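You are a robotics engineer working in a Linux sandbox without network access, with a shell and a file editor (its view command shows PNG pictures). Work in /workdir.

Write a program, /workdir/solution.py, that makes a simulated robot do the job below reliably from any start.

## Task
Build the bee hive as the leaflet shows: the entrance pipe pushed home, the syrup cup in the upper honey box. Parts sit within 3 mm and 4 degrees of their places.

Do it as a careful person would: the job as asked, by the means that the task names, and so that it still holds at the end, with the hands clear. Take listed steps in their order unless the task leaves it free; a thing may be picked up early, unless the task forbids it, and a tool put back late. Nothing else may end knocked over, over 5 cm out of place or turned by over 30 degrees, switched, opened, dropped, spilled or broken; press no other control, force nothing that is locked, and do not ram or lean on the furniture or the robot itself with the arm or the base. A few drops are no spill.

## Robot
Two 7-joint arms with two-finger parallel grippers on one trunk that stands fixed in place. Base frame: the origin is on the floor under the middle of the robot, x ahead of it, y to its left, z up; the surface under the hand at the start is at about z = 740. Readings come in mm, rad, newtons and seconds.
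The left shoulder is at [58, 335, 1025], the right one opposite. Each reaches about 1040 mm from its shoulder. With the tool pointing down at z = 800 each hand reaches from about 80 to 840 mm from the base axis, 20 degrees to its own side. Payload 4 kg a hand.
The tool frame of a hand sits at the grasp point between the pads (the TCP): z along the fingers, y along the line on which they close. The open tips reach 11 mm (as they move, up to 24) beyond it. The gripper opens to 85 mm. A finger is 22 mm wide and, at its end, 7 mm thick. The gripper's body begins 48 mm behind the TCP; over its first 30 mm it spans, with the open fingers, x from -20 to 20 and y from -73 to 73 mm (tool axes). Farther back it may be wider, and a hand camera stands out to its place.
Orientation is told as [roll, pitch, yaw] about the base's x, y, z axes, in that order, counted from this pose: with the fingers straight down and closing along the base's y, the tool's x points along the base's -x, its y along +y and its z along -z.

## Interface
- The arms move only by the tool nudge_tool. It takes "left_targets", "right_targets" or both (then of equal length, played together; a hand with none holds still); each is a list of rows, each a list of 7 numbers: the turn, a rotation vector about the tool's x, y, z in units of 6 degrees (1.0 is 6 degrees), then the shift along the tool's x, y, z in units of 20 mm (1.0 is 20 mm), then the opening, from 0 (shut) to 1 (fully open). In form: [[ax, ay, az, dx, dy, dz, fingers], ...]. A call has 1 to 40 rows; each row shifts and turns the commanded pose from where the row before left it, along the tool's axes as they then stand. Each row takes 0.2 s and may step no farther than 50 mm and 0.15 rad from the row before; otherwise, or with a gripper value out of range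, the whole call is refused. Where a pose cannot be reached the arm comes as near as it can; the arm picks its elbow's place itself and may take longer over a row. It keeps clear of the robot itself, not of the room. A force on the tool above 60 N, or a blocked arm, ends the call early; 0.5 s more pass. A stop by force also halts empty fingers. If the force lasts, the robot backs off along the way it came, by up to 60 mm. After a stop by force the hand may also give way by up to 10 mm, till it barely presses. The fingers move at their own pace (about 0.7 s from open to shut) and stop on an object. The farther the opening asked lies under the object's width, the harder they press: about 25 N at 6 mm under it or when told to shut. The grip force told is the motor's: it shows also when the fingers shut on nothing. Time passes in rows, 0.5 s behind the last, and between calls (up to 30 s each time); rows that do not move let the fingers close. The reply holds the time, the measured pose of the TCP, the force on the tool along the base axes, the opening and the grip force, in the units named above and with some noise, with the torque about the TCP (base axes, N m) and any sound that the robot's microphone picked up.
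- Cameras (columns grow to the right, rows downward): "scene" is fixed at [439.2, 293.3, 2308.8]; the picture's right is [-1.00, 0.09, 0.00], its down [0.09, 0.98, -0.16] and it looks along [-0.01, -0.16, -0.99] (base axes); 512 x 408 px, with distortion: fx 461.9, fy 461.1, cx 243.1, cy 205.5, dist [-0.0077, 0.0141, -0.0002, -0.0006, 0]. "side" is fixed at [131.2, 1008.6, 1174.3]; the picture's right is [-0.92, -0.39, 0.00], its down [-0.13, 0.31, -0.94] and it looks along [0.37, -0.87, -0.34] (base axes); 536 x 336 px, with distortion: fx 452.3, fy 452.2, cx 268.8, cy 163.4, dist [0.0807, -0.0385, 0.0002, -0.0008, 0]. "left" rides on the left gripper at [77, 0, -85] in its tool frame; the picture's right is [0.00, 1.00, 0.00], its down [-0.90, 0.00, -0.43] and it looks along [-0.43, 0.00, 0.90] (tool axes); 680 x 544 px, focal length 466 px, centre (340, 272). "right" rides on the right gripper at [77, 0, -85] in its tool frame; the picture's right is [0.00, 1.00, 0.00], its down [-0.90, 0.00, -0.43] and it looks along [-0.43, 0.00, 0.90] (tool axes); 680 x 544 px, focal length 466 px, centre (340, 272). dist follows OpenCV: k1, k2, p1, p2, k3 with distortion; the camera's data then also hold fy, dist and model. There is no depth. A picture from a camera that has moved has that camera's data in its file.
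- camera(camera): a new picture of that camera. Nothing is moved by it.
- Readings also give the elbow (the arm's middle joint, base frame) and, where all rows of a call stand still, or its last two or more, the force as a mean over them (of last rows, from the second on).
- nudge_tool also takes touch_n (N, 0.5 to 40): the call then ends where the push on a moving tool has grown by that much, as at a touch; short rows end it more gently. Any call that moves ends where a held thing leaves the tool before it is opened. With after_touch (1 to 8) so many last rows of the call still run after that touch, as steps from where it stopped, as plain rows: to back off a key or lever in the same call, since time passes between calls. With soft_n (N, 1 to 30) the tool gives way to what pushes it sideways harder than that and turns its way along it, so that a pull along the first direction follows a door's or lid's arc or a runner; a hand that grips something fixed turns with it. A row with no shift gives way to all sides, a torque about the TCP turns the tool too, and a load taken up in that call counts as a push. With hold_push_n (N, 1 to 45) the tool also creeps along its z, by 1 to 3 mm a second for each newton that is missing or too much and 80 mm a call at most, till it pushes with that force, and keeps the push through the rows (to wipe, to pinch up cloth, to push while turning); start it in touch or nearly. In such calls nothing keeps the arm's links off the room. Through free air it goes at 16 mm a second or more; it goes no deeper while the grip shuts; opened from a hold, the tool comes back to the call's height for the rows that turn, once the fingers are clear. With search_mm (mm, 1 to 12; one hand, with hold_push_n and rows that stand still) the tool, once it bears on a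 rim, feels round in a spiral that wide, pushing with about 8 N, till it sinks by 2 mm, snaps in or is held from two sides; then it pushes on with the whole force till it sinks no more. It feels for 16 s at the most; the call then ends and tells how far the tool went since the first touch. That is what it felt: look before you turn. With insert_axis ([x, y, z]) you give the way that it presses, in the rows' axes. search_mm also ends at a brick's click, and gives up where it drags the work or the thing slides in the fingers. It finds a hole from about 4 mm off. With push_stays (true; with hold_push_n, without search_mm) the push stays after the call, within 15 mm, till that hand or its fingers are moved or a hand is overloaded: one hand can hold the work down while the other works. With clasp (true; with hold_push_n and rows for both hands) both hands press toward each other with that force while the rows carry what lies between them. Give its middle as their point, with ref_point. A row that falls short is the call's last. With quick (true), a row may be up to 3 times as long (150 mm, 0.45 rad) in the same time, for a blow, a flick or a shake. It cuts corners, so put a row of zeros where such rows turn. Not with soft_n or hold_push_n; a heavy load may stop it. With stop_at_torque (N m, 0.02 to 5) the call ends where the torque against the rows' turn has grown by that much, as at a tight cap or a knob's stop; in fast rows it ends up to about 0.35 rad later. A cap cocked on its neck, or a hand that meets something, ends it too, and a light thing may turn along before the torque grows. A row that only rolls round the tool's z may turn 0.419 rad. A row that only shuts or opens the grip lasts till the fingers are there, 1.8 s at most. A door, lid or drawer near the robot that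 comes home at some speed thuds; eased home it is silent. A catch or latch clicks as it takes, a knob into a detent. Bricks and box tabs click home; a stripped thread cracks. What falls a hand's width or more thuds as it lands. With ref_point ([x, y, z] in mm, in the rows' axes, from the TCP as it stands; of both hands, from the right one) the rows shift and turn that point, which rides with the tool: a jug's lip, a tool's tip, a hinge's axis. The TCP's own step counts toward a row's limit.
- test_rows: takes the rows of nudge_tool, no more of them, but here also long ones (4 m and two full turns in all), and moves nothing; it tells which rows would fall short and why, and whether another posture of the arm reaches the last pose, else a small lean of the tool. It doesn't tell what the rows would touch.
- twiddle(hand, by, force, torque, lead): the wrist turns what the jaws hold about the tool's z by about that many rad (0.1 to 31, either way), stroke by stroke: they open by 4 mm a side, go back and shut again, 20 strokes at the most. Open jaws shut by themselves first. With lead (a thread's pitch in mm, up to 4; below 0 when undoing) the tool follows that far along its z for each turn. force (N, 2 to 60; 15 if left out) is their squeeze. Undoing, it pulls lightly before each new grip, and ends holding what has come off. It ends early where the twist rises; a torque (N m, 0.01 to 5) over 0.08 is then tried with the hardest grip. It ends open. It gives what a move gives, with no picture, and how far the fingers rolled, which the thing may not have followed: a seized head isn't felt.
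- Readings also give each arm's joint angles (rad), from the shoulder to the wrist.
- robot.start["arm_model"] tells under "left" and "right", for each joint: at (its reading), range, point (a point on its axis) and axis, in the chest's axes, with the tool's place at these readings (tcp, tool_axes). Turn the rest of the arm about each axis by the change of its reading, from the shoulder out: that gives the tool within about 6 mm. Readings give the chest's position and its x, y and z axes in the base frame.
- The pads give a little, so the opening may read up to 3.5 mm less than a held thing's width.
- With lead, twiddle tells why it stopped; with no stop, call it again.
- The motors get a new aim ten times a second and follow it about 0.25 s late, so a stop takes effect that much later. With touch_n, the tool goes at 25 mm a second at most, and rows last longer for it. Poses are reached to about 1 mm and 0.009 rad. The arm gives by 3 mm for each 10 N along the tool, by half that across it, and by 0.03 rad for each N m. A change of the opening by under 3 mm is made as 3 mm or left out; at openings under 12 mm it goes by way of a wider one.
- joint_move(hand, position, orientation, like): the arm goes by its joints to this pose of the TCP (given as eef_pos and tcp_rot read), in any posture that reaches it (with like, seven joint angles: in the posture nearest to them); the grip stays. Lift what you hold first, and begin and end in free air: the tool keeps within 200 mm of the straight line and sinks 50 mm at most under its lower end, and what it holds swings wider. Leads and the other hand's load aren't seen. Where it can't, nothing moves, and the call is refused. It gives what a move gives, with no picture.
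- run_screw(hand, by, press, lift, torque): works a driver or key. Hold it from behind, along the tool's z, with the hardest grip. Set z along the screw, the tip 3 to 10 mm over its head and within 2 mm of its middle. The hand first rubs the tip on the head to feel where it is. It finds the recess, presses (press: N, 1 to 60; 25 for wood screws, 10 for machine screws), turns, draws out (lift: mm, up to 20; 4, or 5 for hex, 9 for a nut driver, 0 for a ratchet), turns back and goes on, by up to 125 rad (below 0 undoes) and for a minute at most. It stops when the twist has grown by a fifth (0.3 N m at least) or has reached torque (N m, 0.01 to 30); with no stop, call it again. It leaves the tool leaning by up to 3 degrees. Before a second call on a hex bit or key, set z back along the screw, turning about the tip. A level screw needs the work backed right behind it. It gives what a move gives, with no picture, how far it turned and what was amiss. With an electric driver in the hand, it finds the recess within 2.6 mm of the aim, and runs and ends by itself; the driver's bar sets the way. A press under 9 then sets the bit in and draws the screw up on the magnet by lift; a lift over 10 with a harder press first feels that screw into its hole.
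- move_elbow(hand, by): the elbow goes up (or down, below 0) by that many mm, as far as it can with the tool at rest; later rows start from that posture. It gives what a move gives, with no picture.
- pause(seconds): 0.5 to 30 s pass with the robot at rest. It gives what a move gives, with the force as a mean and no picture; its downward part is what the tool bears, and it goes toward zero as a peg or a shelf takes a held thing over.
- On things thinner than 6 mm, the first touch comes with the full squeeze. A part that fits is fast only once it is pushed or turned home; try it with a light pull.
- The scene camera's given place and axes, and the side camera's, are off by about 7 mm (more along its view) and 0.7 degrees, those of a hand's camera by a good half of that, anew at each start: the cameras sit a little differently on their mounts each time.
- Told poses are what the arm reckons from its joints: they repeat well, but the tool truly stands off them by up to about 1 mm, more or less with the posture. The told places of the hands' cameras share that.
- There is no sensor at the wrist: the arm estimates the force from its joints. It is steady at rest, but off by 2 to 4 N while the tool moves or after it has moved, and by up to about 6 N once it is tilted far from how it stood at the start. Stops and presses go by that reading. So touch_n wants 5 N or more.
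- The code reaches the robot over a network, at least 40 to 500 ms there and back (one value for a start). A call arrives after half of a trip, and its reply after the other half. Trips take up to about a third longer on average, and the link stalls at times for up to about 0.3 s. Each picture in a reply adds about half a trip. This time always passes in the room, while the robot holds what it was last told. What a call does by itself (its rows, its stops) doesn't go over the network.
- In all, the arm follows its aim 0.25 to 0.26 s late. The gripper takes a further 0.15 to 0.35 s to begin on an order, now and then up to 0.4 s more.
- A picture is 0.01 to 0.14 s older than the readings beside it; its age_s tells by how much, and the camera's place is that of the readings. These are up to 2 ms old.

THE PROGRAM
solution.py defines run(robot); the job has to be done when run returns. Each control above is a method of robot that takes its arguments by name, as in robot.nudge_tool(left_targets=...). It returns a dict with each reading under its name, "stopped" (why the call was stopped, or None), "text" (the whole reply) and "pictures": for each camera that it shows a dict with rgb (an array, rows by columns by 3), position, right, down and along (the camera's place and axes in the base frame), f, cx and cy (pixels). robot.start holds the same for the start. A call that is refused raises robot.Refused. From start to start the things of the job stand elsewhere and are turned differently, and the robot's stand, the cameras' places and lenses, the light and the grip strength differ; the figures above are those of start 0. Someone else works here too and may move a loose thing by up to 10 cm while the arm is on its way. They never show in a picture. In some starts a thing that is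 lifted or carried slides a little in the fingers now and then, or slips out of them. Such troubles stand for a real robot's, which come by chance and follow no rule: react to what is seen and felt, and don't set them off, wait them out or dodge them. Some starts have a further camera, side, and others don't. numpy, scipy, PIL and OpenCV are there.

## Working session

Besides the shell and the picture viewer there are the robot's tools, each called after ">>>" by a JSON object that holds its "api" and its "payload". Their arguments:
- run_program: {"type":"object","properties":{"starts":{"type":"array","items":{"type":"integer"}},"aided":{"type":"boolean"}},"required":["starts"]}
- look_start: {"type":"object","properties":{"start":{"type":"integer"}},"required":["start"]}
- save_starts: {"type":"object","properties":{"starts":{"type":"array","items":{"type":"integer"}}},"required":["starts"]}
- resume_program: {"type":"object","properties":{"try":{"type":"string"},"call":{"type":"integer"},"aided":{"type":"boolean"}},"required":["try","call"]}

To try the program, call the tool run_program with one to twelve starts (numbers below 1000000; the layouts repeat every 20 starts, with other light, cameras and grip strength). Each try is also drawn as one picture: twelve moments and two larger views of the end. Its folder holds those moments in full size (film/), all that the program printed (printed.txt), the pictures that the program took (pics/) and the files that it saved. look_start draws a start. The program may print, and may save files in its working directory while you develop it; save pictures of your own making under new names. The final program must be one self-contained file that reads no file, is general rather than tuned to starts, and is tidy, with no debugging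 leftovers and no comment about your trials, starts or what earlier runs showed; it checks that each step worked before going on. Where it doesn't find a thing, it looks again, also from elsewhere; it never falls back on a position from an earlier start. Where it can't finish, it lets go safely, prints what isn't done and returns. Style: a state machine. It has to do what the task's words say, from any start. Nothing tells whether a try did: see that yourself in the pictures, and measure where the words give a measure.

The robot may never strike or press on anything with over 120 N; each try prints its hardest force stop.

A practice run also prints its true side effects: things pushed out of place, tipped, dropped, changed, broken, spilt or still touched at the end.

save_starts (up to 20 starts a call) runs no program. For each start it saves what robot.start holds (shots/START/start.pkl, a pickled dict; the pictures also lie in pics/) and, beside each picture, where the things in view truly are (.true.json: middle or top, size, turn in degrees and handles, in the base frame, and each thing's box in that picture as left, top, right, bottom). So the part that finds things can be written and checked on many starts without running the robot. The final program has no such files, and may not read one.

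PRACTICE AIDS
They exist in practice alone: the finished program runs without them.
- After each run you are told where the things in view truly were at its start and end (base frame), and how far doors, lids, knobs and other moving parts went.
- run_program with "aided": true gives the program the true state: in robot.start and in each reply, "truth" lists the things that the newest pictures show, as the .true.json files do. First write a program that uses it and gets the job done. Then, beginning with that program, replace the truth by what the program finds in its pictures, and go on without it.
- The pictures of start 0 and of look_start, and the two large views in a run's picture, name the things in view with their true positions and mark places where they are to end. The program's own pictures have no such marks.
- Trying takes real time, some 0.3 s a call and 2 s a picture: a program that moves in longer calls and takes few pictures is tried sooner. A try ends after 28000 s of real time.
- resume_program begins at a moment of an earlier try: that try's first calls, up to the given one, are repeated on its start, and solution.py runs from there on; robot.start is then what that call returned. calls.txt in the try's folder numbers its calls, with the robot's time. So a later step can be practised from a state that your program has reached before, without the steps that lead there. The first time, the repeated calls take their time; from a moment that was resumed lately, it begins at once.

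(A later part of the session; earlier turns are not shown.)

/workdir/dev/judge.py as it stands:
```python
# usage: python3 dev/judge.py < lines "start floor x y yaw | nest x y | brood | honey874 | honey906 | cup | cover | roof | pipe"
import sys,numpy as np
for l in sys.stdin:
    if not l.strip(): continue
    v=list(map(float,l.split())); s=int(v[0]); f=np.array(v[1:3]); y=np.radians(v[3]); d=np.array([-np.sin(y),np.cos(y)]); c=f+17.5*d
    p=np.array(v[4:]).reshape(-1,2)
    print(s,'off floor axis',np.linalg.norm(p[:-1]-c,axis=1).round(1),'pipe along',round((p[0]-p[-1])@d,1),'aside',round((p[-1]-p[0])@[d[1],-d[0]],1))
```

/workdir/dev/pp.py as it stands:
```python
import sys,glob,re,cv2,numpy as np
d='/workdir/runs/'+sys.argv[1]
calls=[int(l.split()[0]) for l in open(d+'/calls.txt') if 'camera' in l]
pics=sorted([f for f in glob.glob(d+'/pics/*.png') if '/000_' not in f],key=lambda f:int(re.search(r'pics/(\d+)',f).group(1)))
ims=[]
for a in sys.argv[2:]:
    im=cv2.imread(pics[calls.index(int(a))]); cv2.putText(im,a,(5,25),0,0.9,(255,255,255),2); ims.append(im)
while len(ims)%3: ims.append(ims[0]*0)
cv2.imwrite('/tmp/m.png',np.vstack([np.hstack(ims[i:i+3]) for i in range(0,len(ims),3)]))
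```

>>> {"api": "run_program", "payload": {"starts": [140,141,142,143,144,145,146,147,148,149,150,151]}}

```text
start 140: the program ran to its end; ended at 543 s after 312 calls; force stops 0; side effects: none; picture: runs/052_start140/film.png
truly, at the start (base frame, mm): hive floor middle [374.0, -8.0, 757.0], turned 67.0 degrees; nest box middle [380.0, 243.0, 771.0], turned 92.0 degrees; brood box middle [573.0, -87.0, 766.0], turned -125.0 degrees; honey box middle [371.0, -195.0, 762.0], turned 74.0 degrees; honey box middle [601.0, 212.0, 762.0], turned 114.0 degrees; syrup cup middle [418.0, 402.0, 752.0], turned -5.0 degrees; inner cover middle [559.0, 482.0, 750.0], turned -139.0 degrees; hive roof middle [522.0, -441.0, 772.0], turned 139.0 degrees; entrance pipe middle [301.0, -398.0, 752.0], turned 7.0 degrees; hive leaflet middle [806.0, 16.0, 873.0], turned -99.0 degrees
truly, at the end (base frame, mm): hive floor middle [373.0, -8.0, 757.0], turned 67.0 degrees; nest box middle [357.0, -1.0, 793.0], turned 67.0 degrees; brood box middle [357.0, -1.0, 838.0], turned 66.0 degrees; honey box middle [357.0, 0.0, 874.0], turned 67.0 degrees; honey box middle [356.0, 0.0, 906.0], turned 66.0 degrees; syrup cup middle [356.0, 0.0, 900.0], turned -163.0 degrees; inner cover middle [356.0, 0.0, 926.0], turned 66.0 degrees; hive roof middle [357.0, 1.0, 952.0], turned 66.0 degrees; entrance pipe middle [416.0, -26.0, 785.0], turned 67.0 degrees
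The nest box is in place.
The entrance pipe is home.
The brood box is in place.
The honey box is in place.
The honey box is in place.
The syrup cup is in place.
The inner cover is in place.
The roof is in place.
The hive is built.

start 141: the program ran to its end; ended at 621 s after 337 calls; force stops 0; side effects: none; picture: runs/052_start141/film.png
truly, at the start (base frame, mm): hive floor middle [647.0, 23.0, 757.0], turned 97.0 degrees; nest box middle [441.0, 140.0, 771.0], turned 20.0 degrees; brood box middle [679.0, -214.0, 766.0], turned -89.0 degrees; honey box middle [473.0, -126.0, 762.0], turned -92.0 degrees; honey box middle [701.0, 252.0, 762.0], turned 89.0 degrees; syrup cup middle [411.0, 288.0, 752.0], turned -40.0 degrees; inner cover middle [531.0, 390.0, 750.0], turned 2.0 degrees; hive roof middle [691.0, -413.0, 772.0], turned 149.0 degrees; entrance pipe middle [408.0, -436.0, 752.0], turned 154.0 degrees
truly, at the end (base frame, mm): hive floor middle [644.0, 24.0, 757.0], turned 97.0 degrees; nest box middle [627.0, 22.0, 793.0], turned 97.0 degrees; brood box middle [627.0, 21.0, 838.0], turned 97.0 degrees; honey box middle [627.0, 21.0, 874.0], turned 97.0 degrees; honey box middle [626.0, 21.0, 906.0], turned 97.0 degrees; syrup cup middle [627.0, 21.0, 900.0], turned 55.0 degrees; inner cover middle [626.0, 21.0, 926.0], turned 97.0 degrees; hive roof middle [627.0, 21.0, 952.0], turned 97.0 degrees; entrance pipe middle [691.0, 30.0, 785.0], turned 97.0 degrees
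The nest box is in place.
The entrance pipe is home.
The brood box is in place.
The honey box is in place.
The honey box is in place.
The syrup cup is in place.
The inner cover is in place.
The roof is in place.
The hive is built.

start 142: the program ran to its end; ended at 598 s after 315 calls; force stops 0; side effects: none; picture: runs/052_start142/film.png
truly, at the start (base frame, mm): hive floor middle [431.0, -12.0, 757.0], turned -81.0 degrees; nest box middle [401.0, 165.0, 771.0], turned -173.0 degrees; brood box middle [556.0, -207.0, 766.0], turned -14.0 degrees; honey box middle [389.0, -228.0, 762.0], turned -84.0 degrees; honey box middle [579.0, 220.0, 762.0], turned -170.0 degrees; syrup cup middle [283.0, 194.0, 752.0], turned 29.0 degrees; inner cover middle [539.0, 395.0, 750.0], turned -153.0 degrees; hive roof middle [546.0, -446.0, 772.0], turned 90.0 degrees; entrance pipe middle [373.0, -372.0, 752.0], turned 72.0 degrees; hive leaflet middle [804.0, 6.0, 873.0], turned -92.0 degrees
truly, at the end (base frame, mm): hive floor middle [435.0, -12.0, 757.0], turned -80.0 degrees; nest box middle [452.0, -9.0, 793.0], turned -80.0 degrees; brood box middle [452.0, -9.0, 838.0], turned -81.0 degrees; honey box middle [452.0, -10.0, 874.0], turned -80.0 degrees; honey box middle [453.0, -10.0, 906.0], turned -80.0 degrees; syrup cup middle [453.0, -11.0, 900.0], turned -5.0 degrees; inner cover middle [453.0, -10.0, 926.0], turned -80.0 degrees; hive roof middle [452.0, -9.0, 952.0], turned 99.0 degrees; entrance pipe middle [388.0, -20.0, 785.0], turned -80.0 degrees
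The nest box is in place.
The entrance pipe is home.
The brood box is in place.
The honey box is in place.
The honey box is in place.
The syrup cup is in place.
The inner cover is in place.
The roof is in place.
The hive is built.

start 143: the program ran to its end; ended at 720 s after 358 calls; force stops 0; side effects: none; picture: runs/052_start143/film.png
truly, at the start (base frame, mm): hive floor middle [467.0, 70.0, 757.0], turned 126.0 degrees; nest box middle [399.0, 275.0, 771.0], turned -168.0 degrees; brood box middle [616.0, -162.0, 766.0], turned -61.0 degrees; honey box middle [417.0, -165.0, 762.0], turned 35.0 degrees; honey box middle [579.0, 280.0, 762.0], turned 92.0 degrees; syrup cup middle [367.0, 466.0, 752.0], turned -90.0 degrees; inner cover middle [674.0, 484.0, 750.0], turned 3.0 degrees; hive roof middle [584.0, -378.0, 772.0], turned 165.0 degrees; entrance pipe middle [410.0, -297.0, 752.0], turned -126.0 degrees; hive leaflet middle [834.0, 133.0, 873.0], turned -89.0 degrees
truly, at the end (base frame, mm): hive floor middle [462.0, 68.0, 757.0], turned 126.0 degrees; nest box middle [448.0, 57.0, 793.0], turned 126.0 degrees; brood box middle [448.0, 58.0, 838.0], turned 126.0 degrees; honey box middle [448.0, 59.0, 874.0], turned 126.0 degrees; honey box middle [448.0, 58.0, 906.0], turned 126.0 degrees; syrup cup middle [449.0, 58.0, 900.0], turned 172.0 degrees; inner cover middle [448.0, 58.0, 926.0], turned 127.0 degrees; hive roof middle [448.0, 58.0, 952.0], turned -54.0 degrees; entrance pipe middle [499.0, 96.0, 785.0], turned 126.0 degrees
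The nest box is in place.
The entrance pipe is home.
The brood box is in place.
The honey box is in place.
The honey box is in place.
The syrup cup is in place.
The inner cover is in place.
The roof is in place.
The hive is built.

start 144: the program ran to its end; ended at 681 s after 324 calls; force stops 0; side effects: none; picture: runs/052_start144/film.png
truly, at the start (base frame, mm): hive floor middle [627.0, 91.0, 757.0], turned -101.0 degrees; nest box middle [472.0, 257.0, 771.0], turned -86.0 degrees; brood box middle [690.0, -103.0, 766.0], turned -177.0 degrees; honey box middle [480.0, -137.0, 762.0], turned -129.0 degrees; honey box middle [692.0, 280.0, 762.0], turned -107.0 degrees; syrup cup middle [485.0, 428.0, 752.0], turned 59.0 degrees; inner cover middle [632.0, 465.0, 750.0], turned 87.0 degrees; hive roof middle [684.0, -346.0, 772.0], turned -175.0 degrees; entrance pipe middle [468.0, 99.0, 752.0], turned 98.0 degrees
truly, at the end (base frame, mm): hive floor middle [631.0, 90.0, 757.0], turned -101.0 degrees; nest box middle [647.0, 86.0, 793.0], turned -101.0 degrees; brood box middle [647.0, 86.0, 838.0], turned -101.0 degrees; honey box middle [648.0, 87.0, 906.0], turned -101.0 degrees; honey box middle [648.0, 86.0, 874.0], turned -101.0 degrees; syrup cup middle [648.0, 86.0, 900.0], turned -65.0 degrees; inner cover middle [648.0, 87.0, 926.0], turned -101.0 degrees; hive roof middle [648.0, 87.0, 952.0], turned -101.0 degrees; entrance pipe middle [584.0, 98.0, 785.0], turned -101.0 degrees
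The nest box is in place.
The entrance pipe is home.
The brood box is in place.
The honey box is in place.
The honey box is in place.
The syrup cup is in place.
The inner cover is in place.
Setback: the roof is not where it was
The roof is in place.
The hive is built.

start 145: the program ran to its end; ended at 629 s after 340 calls; force stops 0; side effects: none; picture: runs/052_start145/film.png
truly, at the start (base frame, mm): hive floor middle [611.0, 47.0, 757.0], turned -88.0 degrees; nest box middle [500.0, 260.0, 771.0], turned 148.0 degrees; brood box middle [704.0, -149.0, 766.0], turned 24.0 degrees; honey box middle [510.0, -121.0, 762.0], turned -112.0 degrees; honey box middle [717.0, 206.0, 762.0], turned 96.0 degrees; syrup cup middle [541.0, 469.0, 752.0], turned -154.0 degrees; inner cover middle [800.0, 389.0, 750.0], turned 126.0 degrees; hive roof middle [653.0, -385.0, 772.0], turned 40.0 degrees; entrance pipe middle [493.0, -392.0, 752.0], turned -154.0 degrees
truly, at the end (base frame, mm): hive floor middle [619.0, 50.0, 757.0], turned -87.0 degrees; nest box middle [637.0, 51.0, 793.0], turned -87.0 degrees; brood box middle [636.0, 51.0, 838.0], turned -87.0 degrees; honey box middle [637.0, 50.0, 906.0], turned -87.0 degrees; honey box middle [636.0, 50.0, 874.0], turned -87.0 degrees; syrup cup middle [637.0, 50.0, 900.0], turned -130.0 degrees; inner cover middle [637.0, 50.0, 926.0], turned -87.0 degrees; hive roof middle [636.0, 50.0, 952.0], turned 93.0 degrees; entrance pipe middle [572.0, 47.0, 785.0], turned -87.0 degrees
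The nest box is in place.
The entrance pipe is home.
The brood box is in place.
The honey box is in place.
The honey box is in place.
The syrup cup is in place.
The inner cover is in place.
The roof is in place.
The hive is built.

start 146: the program ran to its end; ended at 560 s after 314 calls; force stops 0; side effects: none; picture: runs/052_start146/film.png
truly, at the start (base frame, mm): hive floor middle [608.0, 8.0, 757.0], turned -89.0 degrees; nest box middle [520.0, 161.0, 771.0], turned 92.0 degrees; brood box middle [702.0, -146.0, 766.0], turned 173.0 degrees; honey box middle [500.0, -174.0, 762.0], turned -109.0 degrees; honey box middle [705.0, 180.0, 762.0], turned 145.0 degrees; syrup cup middle [546.0, 397.0, 752.0], turned -108.0 degrees; inner cover middle [702.0, 420.0, 750.0], turned -42.0 degrees; hive roof middle [669.0, -377.0, 772.0], turned -108.0 degrees; entrance pipe middle [456.0, -360.0, 752.0], turned 24.0 degrees
truly, at the end (base frame, mm): hive floor middle [609.0, 7.0, 757.0], turned -90.0 degrees; nest box middle [626.0, 7.0, 793.0], turned -90.0 degrees; brood box middle [627.0, 8.0, 838.0], turned -90.0 degrees; honey box middle [627.0, 8.0, 906.0], turned -90.0 degrees; honey box middle [627.0, 8.0, 874.0], turned -90.0 degrees; syrup cup middle [627.0, 8.0, 900.0], turned 140.0 degrees; inner cover middle [626.0, 8.0, 926.0], turned -90.0 degrees; hive roof middle [626.0, 8.0, 952.0], turned -90.0 degrees; entrance pipe middle [562.0, 7.0, 785.0], turned -89.0 degrees
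The nest box is in place.
The entrance pipe is home.
The brood box is in place.
The honey box is in place.
The honey box is in place.
The syrup cup is in place.
The inner cover is in place.
The roof is in place.
The hive is built.

start 147: the program ran to its end; ended at 617 s after 331 calls; force stops 0; side effects: none; picture: runs/052_start147/film.png
truly, at the start (base frame, mm): hive floor middle [508.0, 141.0, 757.0], turned -85.0 degrees; nest box middle [384.0, 323.0, 771.0], turned 171.0 degrees; brood box middle [589.0, -59.0, 766.0], turned -121.0 degrees; honey box middle [411.0, -52.0, 762.0], turned -178.0 degrees; honey box middle [575.0, 324.0, 762.0], turned -69.0 degrees; syrup cup middle [432.0, 475.0, 752.0], turned -115.0 degrees; inner cover middle [650.0, 591.0, 750.0], turned 63.0 degrees; hive roof middle [581.0, -305.0, 772.0], turned -162.0 degrees; entrance pipe middle [410.0, -250.0, 752.0], turned -13.0 degrees; hive leaflet middle [839.0, 235.0, 873.0], turned -102.0 degrees
truly, at the end (base frame, mm): hive floor middle [510.0, 140.0, 757.0], turned -84.0 degrees; nest box middle [528.0, 142.0, 793.0], turned -84.0 degrees; brood box middle [528.0, 142.0, 838.0], turned -84.0 degrees; honey box middle [527.0, 141.0, 906.0], turned -84.0 degrees; honey box middle [528.0, 141.0, 874.0], turned -84.0 degrees; syrup cup middle [527.0, 142.0, 900.0], turned -153.0 degrees; inner cover middle [527.0, 141.0, 926.0], turned -84.0 degrees; hive roof middle [527.0, 142.0, 952.0], turned 96.0 degrees; entrance pipe middle [464.0, 135.0, 785.0], turned -84.0 degrees
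The nest box is in place.
Setback: the entrance pipe is not where it was
The entrance pipe is home.
The brood box is in place.
The honey box is in place.
The honey box is in place.
The syrup cup is in place.
The inner cover is in place.
The roof is in place.
The hive is built.

start 148: the program ran to its end; ended at 669 s after 334 calls; force stops 0; side effects: none; picture: runs/052_start148/film.png
truly, at the start (base frame, mm): hive floor middle [484.0, -64.0, 757.0], turned -178.0 degrees; nest box middle [588.0, 109.0, 771.0], turned -104.0 degrees; brood box middle [650.0, -327.0, 766.0], turned -117.0 degrees; honey box middle [482.0, -273.0, 762.0], turned -94.0 degrees; honey box middle [673.0, -102.0, 762.0], turned 108.0 degrees; syrup cup middle [436.0, 261.0, 752.0], turned 140.0 degrees; inner cover middle [709.0, 329.0, 750.0], turned 6.0 degrees; hive roof middle [598.0, -514.0, 772.0], turned 175.0 degrees; entrance pipe middle [468.0, -435.0, 752.0], turned -133.0 degrees
truly, at the end (base frame, mm): hive floor middle [482.0, -71.0, 757.0], turned -179.0 degrees; nest box middle [482.0, -89.0, 793.0], turned -179.0 degrees; brood box middle [482.0, -89.0, 838.0], turned -179.0 degrees; honey box middle [482.0, -88.0, 906.0], turned -179.0 degrees; honey box middle [482.0, -88.0, 874.0], turned -179.0 degrees; syrup cup middle [483.0, -89.0, 900.0], turned -129.0 degrees; inner cover middle [482.0, -89.0, 926.0], turned -179.0 degrees; hive roof middle [483.0, -88.0, 952.0], turned 1.0 degrees; entrance pipe middle [480.0, -24.0, 785.0], turned -179.0 degrees
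The nest box is in place.
The entrance pipe is home.
The brood box is in place.
Setback: the honey box is not where it was
The honey box is in place.
The honey box is in place.
The syrup cup is in place.
The inner cover is in place.
The roof is in place.
The hive is built.

start 149: the program ran to its end; ended at 791 s after 347 calls; force stops 0; side effects: none; picture: runs/052_start149/film.png
truly, at the start (base frame, mm): hive floor middle [432.0, -25.0, 757.0], turned 94.0 degrees; nest box middle [388.0, 138.0, 771.0], turned -91.0 degrees; brood box middle [526.0, -197.0, 766.0], turned -94.0 degrees; honey box middle [343.0, -217.0, 762.0], turned 126.0 degrees; honey box middle [559.0, 147.0, 762.0], turned 2.0 degrees; syrup cup middle [496.0, 275.0, 752.0], turned 85.0 degrees; inner cover middle [480.0, 444.0, 750.0], turned -62.0 degrees; hive roof middle [454.0, -418.0, 772.0], turned -10.0 degrees; entrance pipe middle [324.0, -427.0, 752.0], turned 31.0 degrees
truly, at the end (base frame, mm): hive floor middle [431.0, -26.0, 757.0], turned 94.0 degrees; nest box middle [413.0, -28.0, 793.0], turned 94.0 degrees; brood box middle [413.0, -27.0, 838.0], turned 94.0 degrees; honey box middle [414.0, -27.0, 874.0], turned 94.0 degrees; honey box middle [413.0, -27.0, 906.0], turned 94.0 degrees; syrup cup middle [414.0, -28.0, 900.0], turned -48.0 degrees; inner cover middle [413.0, -28.0, 926.0], turned 94.0 degrees; hive roof middle [414.0, -28.0, 952.0], turned 94.0 degrees; entrance pipe middle [478.0, -23.0, 785.0], turned 94.0 degrees
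The nest box is in place.
The entrance pipe is home.
The brood box is in place.
The honey box is in place.
The honey box is in place.
The syrup cup is in place.
The inner cover is in place.
The roof is in place.
The hive is built.

start 150: the program ran to its end; ended at 648 s after 356 calls; force stops 0; side effects: none; picture: runs/052_start150/film.png
truly, at the start (base frame, mm): hive floor middle [525.0, -37.0, 757.0], turned -97.0 degrees; nest box middle [509.0, 197.0, 771.0], turned -177.0 degrees; brood box middle [734.0, -81.0, 766.0], turned -92.0 degrees; honey box middle [553.0, -254.0, 762.0], turned -136.0 degrees; honey box middle [711.0, 185.0, 762.0], turned -52.0 degrees; syrup cup middle [444.0, 356.0, 752.0], turned -111.0 degrees; inner cover middle [693.0, 396.0, 750.0], turned -55.0 degrees; hive roof middle [775.0, -459.0, 772.0], turned 161.0 degrees; entrance pipe middle [488.0, -453.0, 752.0], turned 49.0 degrees
truly, at the end (base frame, mm): hive floor middle [538.0, -41.0, 757.0], turned -97.0 degrees; nest box middle [555.0, -44.0, 793.0], turned -97.0 degrees; brood box middle [555.0, -43.0, 838.0], turned -97.0 degrees; honey box middle [555.0, -42.0, 874.0], turned -97.0 degrees; honey box middle [555.0, -43.0, 906.0], turned -97.0 degrees; syrup cup middle [556.0, -44.0, 900.0], turned 131.0 degrees; inner cover middle [556.0, -43.0, 926.0], turned -97.0 degrees; hive roof middle [556.0, -43.0, 952.0], turned 83.0 degrees; entrance pipe middle [491.0, -37.0, 785.0], turned -97.0 degrees
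The nest box is in place.
The entrance pipe is home.
The brood box is in place.
The honey box is in place.
The honey box is in place.
The syrup cup is in place.
The inner cover is in place.
The roof is in place.
The hive is built.

start 151: the program ran to its end; ended at 588 s after 302 calls; force stops 0; side effects: none; picture: runs/052_start151/film.png
truly, at the start (base frame, mm): hive floor middle [341.0, -13.0, 757.0], turned -7.0 degrees; nest box middle [352.0, 174.0, 771.0], turned 176.0 degrees; brood box middle [525.0, -200.0, 766.0], turned 5.0 degrees; honey box middle [329.0, -208.0, 762.0], turned -88.0 degrees; honey box middle [531.0, 136.0, 762.0], turned -143.0 degrees; syrup cup middle [466.0, 357.0, 752.0], turned 108.0 degrees; inner cover middle [636.0, 340.0, 750.0], turned -22.0 degrees; hive roof middle [534.0, -441.0, 772.0], turned -12.0 degrees; entrance pipe middle [351.0, -409.0, 752.0], turned 15.0 degrees; hive leaflet middle [789.0, -105.0, 873.0], turned -79.0 degrees
truly, at the end (base frame, mm): hive floor middle [341.0, -10.0, 757.0], turned -7.0 degrees; nest box middle [343.0, 8.0, 793.0], turned -7.0 degrees; brood box middle [343.0, 7.0, 838.0], turned -7.0 degrees; honey box middle [343.0, 7.0, 874.0], turned -7.0 degrees; honey box middle [342.0, 7.0, 906.0], turned -7.0 degrees; syrup cup middle [342.0, 7.0, 900.0], turned 146.0 degrees; inner cover middle [341.0, 7.0, 926.0], turned -7.0 degrees; hive roof middle [342.0, 8.0, 952.0], turned 173.0 degrees; entrance pipe middle [335.0, -56.0, 785.0], turned -7.0 degrees
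The nest box is in place.
The entrance pipe is home.
The brood box is in place.
The honey box is in place.
The honey box is in place.
The syrup cup is in place.
The inner cover is in place.
The roof is in place.
The hive is built.
```

```bash
cd /workdir && python3 dev/judge.py <<'E'
140 373 -8 67 357 -1 357 -1 357 0 356 0 356 0 356 0 357 1 416 -26
141 644 24 97 627 22 627 21 627 21 626 21 627 21 626 21 627 21 691 30
142 435 -12 -80 452 -9 452 -9 452 -10 453 -10 453 -11 453 -10 452 -9 388 -20
143 462 68 126 448 57 448 58 448 59 448 58 449 58 448 58 448 58 499 96
144 631 90 -101 647 86 647 86 648 86 648 87 648 86 648 87 648 87 584 98
145 619 50 -87 637 51 636 51 636 50 637 50 637 50 637 50 636 50 572 47
146 609 7 -90 626 7 627 8 627 8 627 8 627 8 626 8 626 8 562 7
147 510 140 -84 528 142 528 142 528 141 527 141 527 142 527 141 527 142 464 135
148 482 -71 -179 482 -89 482 -89 482 -88 482 -88 483 -89 482 -89 483 -88 480 -24
149 431 -26 94 413 -28 413 -27 414 -27 413 -27 414 -28 413 -28 414 -28 478 -23
150 538 -41 -97 555 -44 555 -43 555 -42 555 -43 556 -44 556 -43 556 -43 491 -37
151 341 -10 -7 343 8 343 7 343 7 342 7 342 7 341 7 342 8 335 -56
E
```

```text
140 off floor axis [0.2 0.2 1.2 1.5 1.5 1.5 2.2] pipe along 64.1 aside 0.0
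141 off floor axis [0.4 0.9 0.9 1.1 0.9 1.1 0.9] pipe along 64.5 aside 0.1
142 off floor axis [0.2 0.2 1.1 1.3 2.2 1.3 0.2] pipe along 64.9 aside -0.3
143 off floor axis [0.7 0.3 1.3 0.3 1.2 0.3 0.3] pipe along 64.2 aside 1.6
144 off floor axis [1.4 1.4 0.7 0.4 0.7 0.4 0.4] pipe along 64.1 aside 0.2
145 off floor axis [0.5 0.5 1.  1.1 1.1 1.1 1. ] pipe along 65.1 aside 0.6
146 off floor axis [0.5 1.1 1.1 1.1 1.1 1.1 1.1] pipe along 64.0 aside -0.0
147 off floor axis [0.6 0.6 1.  0.9 0.4 0.9 0.4] pipe along 64.4 aside 0.3
148 off floor axis [0.6 0.6 0.6 0.6 0.9 0.6 0.9] pipe along 65.0 aside 0.9
149 off floor axis [0.9 0.6 0.5 0.6 0.9 0.9 0.9] pipe along 65.2 aside 0.5
150 off floor axis [0.9 0.4 1.2 0.4 1.1 0.6 0.6] pipe along 64.4 aside 0.9
151 off floor axis [0.6 0.4 0.4 1.2 1.2 2.2 1.3] pipe along 64.5 aside -0.1
```

>>> {"api": "run_program", "payload": {"starts": [152,153,154,155,156,157,158,159,40461,77784,250327,999998]}}

```text
start 152: the program ran to its end; ended at 675 s after 331 calls; force stops 0; side effects: none; picture: runs/053_start152/film.png
truly, at the start (base frame, mm): hive floor middle [462.0, 82.0, 757.0], turned -92.0 degrees; nest box middle [319.0, 241.0, 771.0], turned -84.0 degrees; brood box middle [550.0, -97.0, 766.0], turned -84.0 degrees; honey box middle [370.0, -128.0, 762.0], turned 33.0 degrees; honey box middle [496.0, 276.0, 762.0], turned -62.0 degrees; syrup cup middle [288.0, 460.0, 752.0], turned 7.0 degrees; inner cover middle [632.0, 484.0, 750.0], turned -161.0 degrees; hive roof middle [462.0, -354.0, 772.0], turned 26.0 degrees; entrance pipe middle [319.0, -277.0, 752.0], turned 17.0 degrees; hive leaflet middle [781.0, 136.0, 873.0], turned -86.0 degrees
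truly, at the end (base frame, mm): hive floor middle [471.0, 82.0, 757.0], turned -92.0 degrees; nest box middle [489.0, 81.0, 793.0], turned -92.0 degrees; brood box middle [488.0, 81.0, 838.0], turned -92.0 degrees; honey box middle [488.0, 81.0, 906.0], turned -92.0 degrees; honey box middle [488.0, 80.0, 874.0], turned -92.0 degrees; syrup cup middle [488.0, 80.0, 900.0], turned 51.0 degrees; inner cover middle [488.0, 80.0, 926.0], turned -92.0 degrees; hive roof middle [488.0, 80.0, 952.0], turned -92.0 degrees; entrance pipe middle [424.0, 83.0, 785.0], turned -92.0 degrees
The nest box is in place.
The entrance pipe is home.
The brood box is in place.
The honey box is in place.
The honey box is in place.
The syrup cup is in place.
The inner cover is in place.
The roof is in place.
The hive is built.

start 153: the program ran to its end; ended at 640 s after 314 calls; force stops 0; side effects: none; picture: runs/053_start153/film.png
truly, at the start (base frame, mm): hive floor middle [433.0, -52.0, 757.0], turned -179.0 degrees; nest box middle [431.0, 129.0, 771.0], turned 91.0 degrees; brood box middle [626.0, -124.0, 766.0], turned -72.0 degrees; honey box middle [442.0, -238.0, 762.0], turned -107.0 degrees; honey box middle [627.0, 63.0, 762.0], turned -99.0 degrees; syrup cup middle [711.0, 255.0, 752.0], turned 105.0 degrees; inner cover middle [603.0, 409.0, 750.0], turned 81.0 degrees; hive roof middle [646.0, -461.0, 772.0], turned 173.0 degrees; entrance pipe middle [457.0, -366.0, 752.0], turned -25.0 degrees
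truly, at the end (base frame, mm): hive floor middle [433.0, -56.0, 757.0], turned -180.0 degrees; nest box middle [433.0, -75.0, 793.0], turned -180.0 degrees; brood box middle [433.0, -75.0, 838.0], turned -180.0 degrees; honey box middle [433.0, -74.0, 874.0], turned 180.0 degrees; honey box middle [433.0, -74.0, 906.0], turned 180.0 degrees; syrup cup middle [433.0, -74.0, 900.0], turned -30.0 degrees; inner cover middle [432.0, -75.0, 926.0], turned -180.0 degrees; hive roof middle [432.0, -74.0, 952.0], turned 0.0 degrees; entrance pipe middle [432.0, -10.0, 785.0], turned -180.0 degrees
The nest box is in place.
The entrance pipe is home.
The brood box is in place.
The honey box is in place.
The honey box is in place.
The syrup cup is in place.
The inner cover is in place.
The roof is in place.
The hive is built.

start 154: the program ran to its end; ended at 575 s after 312 calls; force stops 0; side effects: none; picture: runs/053_start154/film.png
truly, at the start (base frame, mm): hive floor middle [622.0, 40.0, 757.0], turned -111.0 degrees; nest box middle [559.0, 278.0, 771.0], turned 116.0 degrees; brood box middle [675.0, -181.0, 766.0], turned 104.0 degrees; honey box middle [503.0, -142.0, 762.0], turned -17.0 degrees; honey box middle [780.0, 227.0, 762.0], turned -109.0 degrees; syrup cup middle [717.0, 466.0, 752.0], turned 93.0 degrees; inner cover middle [845.0, 439.0, 750.0], turned -107.0 degrees; hive roof middle [601.0, -441.0, 772.0], turned -142.0 degrees; entrance pipe middle [460.0, -345.0, 752.0], turned 179.0 degrees
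truly, at the end (base frame, mm): hive floor middle [625.0, 40.0, 757.0], turned -111.0 degrees; nest box middle [641.0, 33.0, 793.0], turned -111.0 degrees; brood box middle [641.0, 34.0, 838.0], turned -111.0 degrees; honey box middle [641.0, 33.0, 874.0], turned -111.0 degrees; honey box middle [642.0, 33.0, 906.0], turned -111.0 degrees; syrup cup middle [642.0, 32.0, 900.0], turned 22.0 degrees; inner cover middle [642.0, 33.0, 926.0], turned -111.0 degrees; hive roof middle [642.0, 33.0, 952.0], turned -111.0 degrees; entrance pipe middle [581.0, 56.0, 785.0], turned -111.0 degrees
The nest box is in place.
The entrance pipe is home.
The brood box is in place.
The honey box is in place.
The honey box is in place.
The syrup cup is in place.
The inner cover is in place.
The roof is in place.
The hive is built.

start 155: the program ran to its end; ended at 562 s after 311 calls; force stops 0; side effects: none; picture: runs/053_start155/film.png
truly, at the start (base frame, mm): hive floor middle [501.0, -52.0, 757.0], turned -91.0 degrees; nest box middle [349.0, 161.0, 771.0], turned -84.0 degrees; brood box middle [558.0, -241.0, 766.0], turned -169.0 degrees; honey box middle [351.0, -270.0, 762.0], turned 179.0 degrees; honey box middle [542.0, 149.0, 762.0], turned -73.0 degrees; syrup cup middle [343.0, 318.0, 752.0], turned -44.0 degrees; inner cover middle [482.0, 402.0, 750.0], turned -102.0 degrees; hive roof middle [525.0, -489.0, 772.0], turned -102.0 degrees; entrance pipe middle [330.0, -107.0, 752.0], turned 125.0 degrees; hive leaflet middle [810.0, 12.0, 873.0], turned -70.0 degrees
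truly, at the end (base frame, mm): hive floor middle [505.0, -52.0, 757.0], turned -90.0 degrees; nest box middle [523.0, -51.0, 793.0], turned -90.0 degrees; brood box middle [523.0, -51.0, 838.0], turned -90.0 degrees; honey box middle [523.0, -51.0, 906.0], turned -90.0 degrees; honey box middle [524.0, -51.0, 874.0], turned -90.0 degrees; inner cover middle [523.0, -52.0, 926.0], turned -90.0 degrees; hive roof middle [523.0, -51.0, 952.0], turned -90.0 degrees; entrance pipe middle [458.0, -51.0, 785.0], turned -90.0 degrees
The nest box is in place.
The entrance pipe is home.
The brood box is in place.
The honey box is in place.
The honey box is in place.
The syrup cup is in place.
The inner cover is in place.
The roof is in place.
The hive is built.

start 156: the program ran to its end; ended at 587 s after 343 calls; force stops 0; side effects: none; picture: runs/053_start156/film.png
truly, at the start (base frame, mm): hive floor middle [726.0, -53.0, 757.0], turned -85.0 degrees; nest box middle [500.0, 145.0, 771.0], turned 11.0 degrees; brood box middle [782.0, -228.0, 766.0], turned 141.0 degrees; honey box middle [563.0, -254.0, 762.0], turned -40.0 degrees; honey box middle [724.0, 204.0, 762.0], turned 67.0 degrees; syrup cup middle [434.0, 289.0, 752.0], turned -24.0 degrees; inner cover middle [658.0, 427.0, 750.0], turned -123.0 degrees; hive roof middle [671.0, -510.0, 772.0], turned -168.0 degrees; entrance pipe middle [532.0, -428.0, 752.0], turned 70.0 degrees
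truly, at the end (base frame, mm): hive floor middle [727.0, -53.0, 757.0], turned -85.0 degrees; nest box middle [744.0, -52.0, 793.0], turned -85.0 degrees; brood box middle [745.0, -52.0, 838.0], turned -86.0 degrees; honey box middle [745.0, -51.0, 906.0], turned -85.0 degrees; honey box middle [745.0, -52.0, 874.0], turned -86.0 degrees; syrup cup middle [746.0, -51.0, 900.0], turned -60.0 degrees; inner cover middle [746.0, -52.0, 926.0], turned -85.0 degrees; hive roof middle [745.0, -51.0, 952.0], turned -85.0 degrees; entrance pipe middle [680.0, -58.0, 785.0], turned -85.0 degrees
Setback: the nest box is not where it was
The nest box is in place.
The entrance pipe is home.
The brood box is in place.
The honey box is in place.
The honey box is in place.
The syrup cup is in place.
The inner cover is in place.
The roof is in place.
The hive is built.

start 157: the program ran to its end; ended at 689 s after 355 calls; force stops 0; side effects: none; picture: runs/053_start157/film.png
truly, at the start (base frame, mm): hive floor middle [511.0, -35.0, 757.0], turned 94.0 degrees; nest box middle [327.0, 198.0, 771.0], turned 87.0 degrees; brood box middle [488.0, -262.0, 766.0], turned -96.0 degrees; honey box middle [323.0, -217.0, 762.0], turned -84.0 degrees; honey box middle [562.0, 158.0, 762.0], turned -16.0 degrees; syrup cup middle [313.0, 65.0, 752.0], turned -27.0 degrees; inner cover middle [496.0, 372.0, 750.0], turned 118.0 degrees; hive roof middle [422.0, -487.0, 772.0], turned -110.0 degrees; entrance pipe middle [372.0, -90.0, 752.0], turned -32.0 degrees; hive leaflet middle [779.0, -79.0, 873.0], turned -102.0 degrees
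truly, at the end (base frame, mm): hive floor middle [497.0, -36.0, 757.0], turned 94.0 degrees; nest box middle [479.0, -38.0, 793.0], turned 94.0 degrees; brood box middle [479.0, -38.0, 838.0], turned 94.0 degrees; honey box middle [479.0, -38.0, 906.0], turned 94.0 degrees; honey box middle [480.0, -38.0, 874.0], turned 94.0 degrees; syrup cup middle [479.0, -37.0, 900.0], turned 90.0 degrees; inner cover middle [479.0, -38.0, 926.0], turned 93.0 degrees; hive roof middle [480.0, -38.0, 952.0], turned -86.0 degrees; entrance pipe middle [544.0, -34.0, 785.0], turned 94.0 degrees
The nest box is in place.
The entrance pipe is home.
The brood box is in place.
The honey box is in place.
The honey box is in place.
The syrup cup is in place.
The inner cover is in place.
The roof is in place.
The hive is built.

start 158: the program ran to its end; ended at 737 s after 360 calls; force stops 0; side effects: none; picture: runs/053_start158/film.png
truly, at the start (base frame, mm): hive floor middle [688.0, -15.0, 757.0], turned 168.0 degrees; nest box middle [513.0, 147.0, 771.0], turned -81.0 degrees; brood box middle [737.0, -240.0, 766.0], turned -177.0 degrees; honey box middle [524.0, -239.0, 762.0], turned 23.0 degrees; honey box middle [696.0, 170.0, 762.0], turned -96.0 degrees; syrup cup middle [528.0, 24.0, 752.0], turned 132.0 degrees; inner cover middle [648.0, 361.0, 750.0], turned 159.0 degrees; hive roof middle [641.0, -476.0, 772.0], turned 91.0 degrees; entrance pipe middle [486.0, -429.0, 752.0], turned 19.0 degrees
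truly, at the end (base frame, mm): hive floor middle [688.0, -17.0, 757.0], turned 168.0 degrees; nest box middle [684.0, -34.0, 793.0], turned 168.0 degrees; brood box middle [684.0, -35.0, 838.0], turned 168.0 degrees; honey box middle [683.0, -34.0, 906.0], turned 168.0 degrees; honey box middle [683.0, -34.0, 874.0], turned 168.0 degrees; syrup cup middle [684.0, -34.0, 900.0], turned 75.0 degrees; inner cover middle [684.0, -33.0, 926.0], turned 168.0 degrees; hive roof middle [683.0, -34.0, 952.0], turned 168.0 degrees; entrance pipe middle [698.0, 29.0, 785.0], turned 168.0 degrees
The nest box is in place.
Setback: the entrance pipe is not where it was
The entrance pipe is home.
The brood box is in place.
The honey box is in place.
The honey box is in place.
The syrup cup is in place.
The inner cover is in place.
The roof is in place.
The hive is built.

start 159: the program ran to its end; ended at 650 s after 315 calls; force stops 0; side effects: none; picture: runs/053_start159/film.png
truly, at the start (base frame, mm): hive floor middle [493.0, 45.0, 757.0], turned 6.0 degrees; nest box middle [480.0, 255.0, 771.0], turned 176.0 degrees; brood box middle [672.0, -72.0, 766.0], turned 177.0 degrees; honey box middle [473.0, -157.0, 762.0], turned 61.0 degrees; honey box middle [691.0, 148.0, 762.0], turned 6.0 degrees; syrup cup middle [471.0, 394.0, 752.0], turned 144.0 degrees; inner cover middle [684.0, 436.0, 750.0], turned -121.0 degrees; hive roof middle [707.0, -354.0, 772.0], turned 96.0 degrees; entrance pipe middle [414.0, -317.0, 752.0], turned 153.0 degrees
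truly, at the end (base frame, mm): hive floor middle [494.0, 48.0, 757.0], turned 7.0 degrees; nest box middle [492.0, 65.0, 793.0], turned 7.0 degrees; brood box middle [493.0, 66.0, 838.0], turned 7.0 degrees; honey box middle [493.0, 66.0, 874.0], turned 6.0 degrees; honey box middle [493.0, 66.0, 906.0], turned 7.0 degrees; syrup cup middle [493.0, 65.0, 900.0], turned -163.0 degrees; inner cover middle [494.0, 65.0, 926.0], turned 7.0 degrees; hive roof middle [494.0, 66.0, 952.0], turned -173.0 degrees; entrance pipe middle [500.0, 1.0, 785.0], turned 7.0 degrees
The nest box is in place.
The entrance pipe is home.
The brood box is in place.
The honey box is in place.
The honey box is in place.
The syrup cup is in place.
The inner cover is in place.
The roof is in place.
The hive is built.

start 40461: the program ran to its end; ended at 773 s after 382 calls; force stops 0; side effects: none; picture: runs/053_start40461/film.png
truly, at the start (base frame, mm): hive floor middle [647.0, 23.0, 757.0], turned 97.0 degrees; nest box middle [441.0, 140.0, 771.0], turned 20.0 degrees; brood box middle [679.0, -214.0, 766.0], turned -89.0 degrees; honey box middle [473.0, -126.0, 762.0], turned -92.0 degrees; honey box middle [701.0, 252.0, 762.0], turned 89.0 degrees; syrup cup middle [411.0, 288.0, 752.0], turned -40.0 degrees; inner cover middle [531.0, 390.0, 750.0], turned 2.0 degrees; hive roof middle [692.0, -413.0, 772.0], turned 149.0 degrees; entrance pipe middle [408.0, -436.0, 752.0], turned 154.0 degrees
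truly, at the end (base frame, mm): hive floor middle [644.0, 23.0, 757.0], turned 97.0 degrees; nest box middle [627.0, 21.0, 793.0], turned 97.0 degrees; brood box middle [627.0, 21.0, 838.0], turned 96.0 degrees; honey box middle [627.0, 21.0, 874.0], turned 96.0 degrees; honey box middle [626.0, 21.0, 906.0], turned 95.0 degrees; syrup cup middle [627.0, 21.0, 900.0], turned 55.0 degrees; inner cover middle [627.0, 21.0, 926.0], turned 95.0 degrees; hive roof middle [627.0, 22.0, 952.0], turned 95.0 degrees; entrance pipe middle [691.0, 29.0, 785.0], turned 97.0 degrees
The nest box is in place.
The entrance pipe is home.
Setback: the right hand was stopped: stopped in row 8 (right hand): the held thing left the tool; the commanded pose is now the measured one
Setback: the right hand was stopped: stopped in row 11 (right hand): the held thing left the tool; the commanded pose is now the measured one
The brood box is in place.
The honey box is in place.
The honey box is in place.
The syrup cup is in place.
The inner cover is in place.
The roof is in place.
The hive is built.

start 77784: the program ran to its end; ended at 568 s after 310 calls; force stops 0; side effects: none; picture: runs/053_start77784/film.png
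truly, at the start (base frame, mm): hive floor middle [627.0, 91.0, 757.0], turned -101.0 degrees; nest box middle [472.0, 257.0, 771.0], turned -86.0 degrees; brood box middle [690.0, -103.0, 766.0], turned -177.0 degrees; honey box middle [480.0, -137.0, 762.0], turned -129.0 degrees; honey box middle [692.0, 280.0, 762.0], turned -107.0 degrees; syrup cup middle [485.0, 428.0, 752.0], turned 59.0 degrees; inner cover middle [632.0, 465.0, 750.0], turned 87.0 degrees; hive roof middle [684.0, -346.0, 772.0], turned -175.0 degrees; entrance pipe middle [468.0, 99.0, 752.0], turned 98.0 degrees
truly, at the end (base frame, mm): hive floor middle [628.0, 91.0, 757.0], turned -100.0 degrees; nest box middle [646.0, 88.0, 793.0], turned -100.0 degrees; brood box middle [646.0, 88.0, 838.0], turned -99.0 degrees; honey box middle [646.0, 89.0, 906.0], turned -100.0 degrees; honey box middle [646.0, 88.0, 874.0], turned -99.0 degrees; syrup cup middle [646.0, 89.0, 900.0], turned -86.0 degrees; inner cover middle [645.0, 88.0, 926.0], turned -99.0 degrees; hive roof middle [646.0, 89.0, 952.0], turned -100.0 degrees; entrance pipe middle [583.0, 98.0, 785.0], turned -99.0 degrees
The nest box is in place.
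The entrance pipe is home.
The brood box is in place.
The honey box is in place.
The honey box is in place.
The syrup cup is in place.
The inner cover is in place.
The roof is in place.
The hive is built.

start 250327: the program ran to its end; ended at 614 s after 321 calls; force stops 0; side effects: none; picture: runs/053_start250327/film.png
truly, at the start (base frame, mm): hive floor middle [508.0, 141.0, 757.0], turned -85.0 degrees; nest box middle [384.0, 323.0, 771.0], turned 171.0 degrees; brood box middle [589.0, -59.0, 766.0], turned -121.0 degrees; honey box middle [411.0, -52.0, 762.0], turned -178.0 degrees; honey box middle [575.0, 324.0, 762.0], turned -69.0 degrees; syrup cup middle [432.0, 475.0, 752.0], turned -115.0 degrees; inner cover middle [650.0, 591.0, 750.0], turned 63.0 degrees; hive roof middle [581.0, -305.0, 772.0], turned -162.0 degrees; entrance pipe middle [410.0, -250.0, 752.0], turned -13.0 degrees; hive leaflet middle [839.0, 235.0, 873.0], turned -102.0 degrees
truly, at the end (base frame, mm): hive floor middle [509.0, 141.0, 757.0], turned -84.0 degrees; nest box middle [527.0, 143.0, 793.0], turned -84.0 degrees; brood box middle [527.0, 143.0, 838.0], turned -84.0 degrees; honey box middle [526.0, 142.0, 906.0], turned -84.0 degrees; honey box middle [527.0, 142.0, 874.0], turned -84.0 degrees; syrup cup middle [526.0, 143.0, 900.0], turned -178.0 degrees; inner cover middle [526.0, 141.0, 926.0], turned -83.0 degrees; hive roof middle [525.0, 141.0, 952.0], turned 96.0 degrees; entrance pipe middle [463.0, 136.0, 785.0], turned -84.0 degrees
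The nest box is in place.
The entrance pipe is home.
The brood box is in place.
The honey box is in place.
The honey box is in place.
Setback: the syrup cup is not where it was
The syrup cup is in place.
The inner cover is in place.
The roof is in place.
The hive is built.

start 999998: the program ran to its end; ended at 649 s after 349 calls; force stops 0; side effects: none; picture: runs/053_start999998/film.png
truly, at the start (base frame, mm): hive floor middle [688.0, -15.0, 757.0], turned 168.0 degrees; nest box middle [513.0, 148.0, 771.0], turned -81.0 degrees; brood box middle [737.0, -240.0, 766.0], turned -177.0 degrees; honey box middle [524.0, -239.0, 762.0], turned 23.0 degrees; honey box middle [696.0, 170.0, 762.0], turned -96.0 degrees; syrup cup middle [528.0, 24.0, 752.0], turned 132.0 degrees; inner cover middle [648.0, 362.0, 750.0], turned 159.0 degrees; hive roof middle [641.0, -476.0, 772.0], turned 91.0 degrees; entrance pipe middle [486.0, -429.0, 752.0], turned 19.0 degrees
truly, at the end (base frame, mm): hive floor middle [688.0, -16.0, 757.0], turned 168.0 degrees; nest box middle [685.0, -34.0, 793.0], turned 168.0 degrees; brood box middle [685.0, -34.0, 838.0], turned 167.0 degrees; honey box middle [685.0, -34.0, 906.0], turned 167.0 degrees; honey box middle [685.0, -34.0, 874.0], turned 167.0 degrees; syrup cup middle [686.0, -33.0, 900.0], turned 72.0 degrees; inner cover middle [685.0, -34.0, 926.0], turned 168.0 degrees; hive roof middle [684.0, -34.0, 952.0], turned 168.0 degrees; entrance pipe middle [699.0, 29.0, 785.0], turned 168.0 degrees
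The nest box is in place.
The entrance pipe is home.
The brood box is in place.
The honey box is in place.
The honey box is in place.
The syrup cup is in place.
The inner cover is in place.
The roof is in place.
The hive is built.
```

```bash
cd /workdir && python3 dev/judge.py <<'E'
152 471 82 -92 489 81 488 81 488 80 488 81 488 80 488 80 488 80 424 83
153 433 -56 -180 433 -75 433 -75 433 -74 433 -74 433 -74 432 -75 432 -74 432 -10
154 625 40 -111 641 33 641 34 641 33 642 33 642 32 642 33 642 33 581 56
155 505 -52 -90 523 -51 523 -51 524 -51 523 -51 523 -52 523 -51 458 -51
156 727 -53 -85 744 -52 745 -52 745 -52 745 -51 746 -51 746 -52 745 -51 680 -58
157 497 -36 94 479 -38 479 -38 480 -38 479 -38 479 -37 479 -38 480 -38 544 -34
158 688 -17 168 684 -34 684 -35 683 -34 683 -34 684 -34 684 -33 683 -34 698 29
159 494 48 7 492 65 493 66 493 66 493 66 493 65 494 65 494 66 500 1
40461 644 23 97 627 21 627 21 627 21 626 21 627 21 627 21 627 22 691 29
77784 628 91 -100 646 88 646 88 646 88 646 89 646 89 645 88 646 89 583 98
250327 509 141 -84 527 143 527 143 527 142 526 142 526 143 526 141 525 141 463 136
999998 688 -16 168 685 -34 685 -34 685 -34 685 -34 686 -33 685 -34 684 -34 699 29
E
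c=$(grep camera runs/053_start155/calls.txt | awk '{print $1}' | tail -16 | tr '\n' ' '); echo $c; set -- $c; python3 dev/pp.py 053_start155 $2 $3 $7 $8 ${15} ${16}
```

```text
152 off floor axis [0.6 0.6 1.5 0.6 1.5 1.5 1.5] pipe along 65.0 aside 0.3
153 off floor axis [1.5 1.5 0.5 0.5 0.5 1.8 1.1] pipe along 65.0 aside 1.0
154 off floor axis [0.8 0.4 0.8 1.  1.9 1.  1. ] pipe along 64.3 aside 0.0
155 off floor axis [1.1 1.1 1.8 1.1 0.5 1.1] pipe along 65.0 aside -0.0
156 off floor axis [0.7 0.8 0.8 0.7 1.6 1.7 0.7] pipe along 64.3 aside 0.4
157 off floor axis [0.9 0.9 0.9 0.9 0.6 0.9 0.9] pipe along 65.1 aside -0.5
158 off floor axis [0.4 1.  1.4 1.4 0.4 1.2 1.4] pipe along 64.5 aside -0.6
159 off floor axis [0.4 1.3 1.3 1.3 1.2 2.2 2.2] pipe along 64.5 aside 0.1
40461 off floor axis [0.4 0.4 0.4 0.6 0.4 0.4 1.2] pipe along 64.5 aside 0.1
77784 off floor axis [0.8 0.8 0.8 1.3 1.3 0.2 1.3] pipe along 63.8 aside 1.1
250327 off floor axis [0.6 0.6 1.  0.9 0.4 1.9 2.3] pipe along 64.4 aside 0.3
999998 off floor axis [1.1 1.1 1.1 1.1 1.6 1.1 1. ] pipe along 64.5 aside -0.6
236 245 247 249 252 260 262 275 278 280 282 285 293 295 308 310
```

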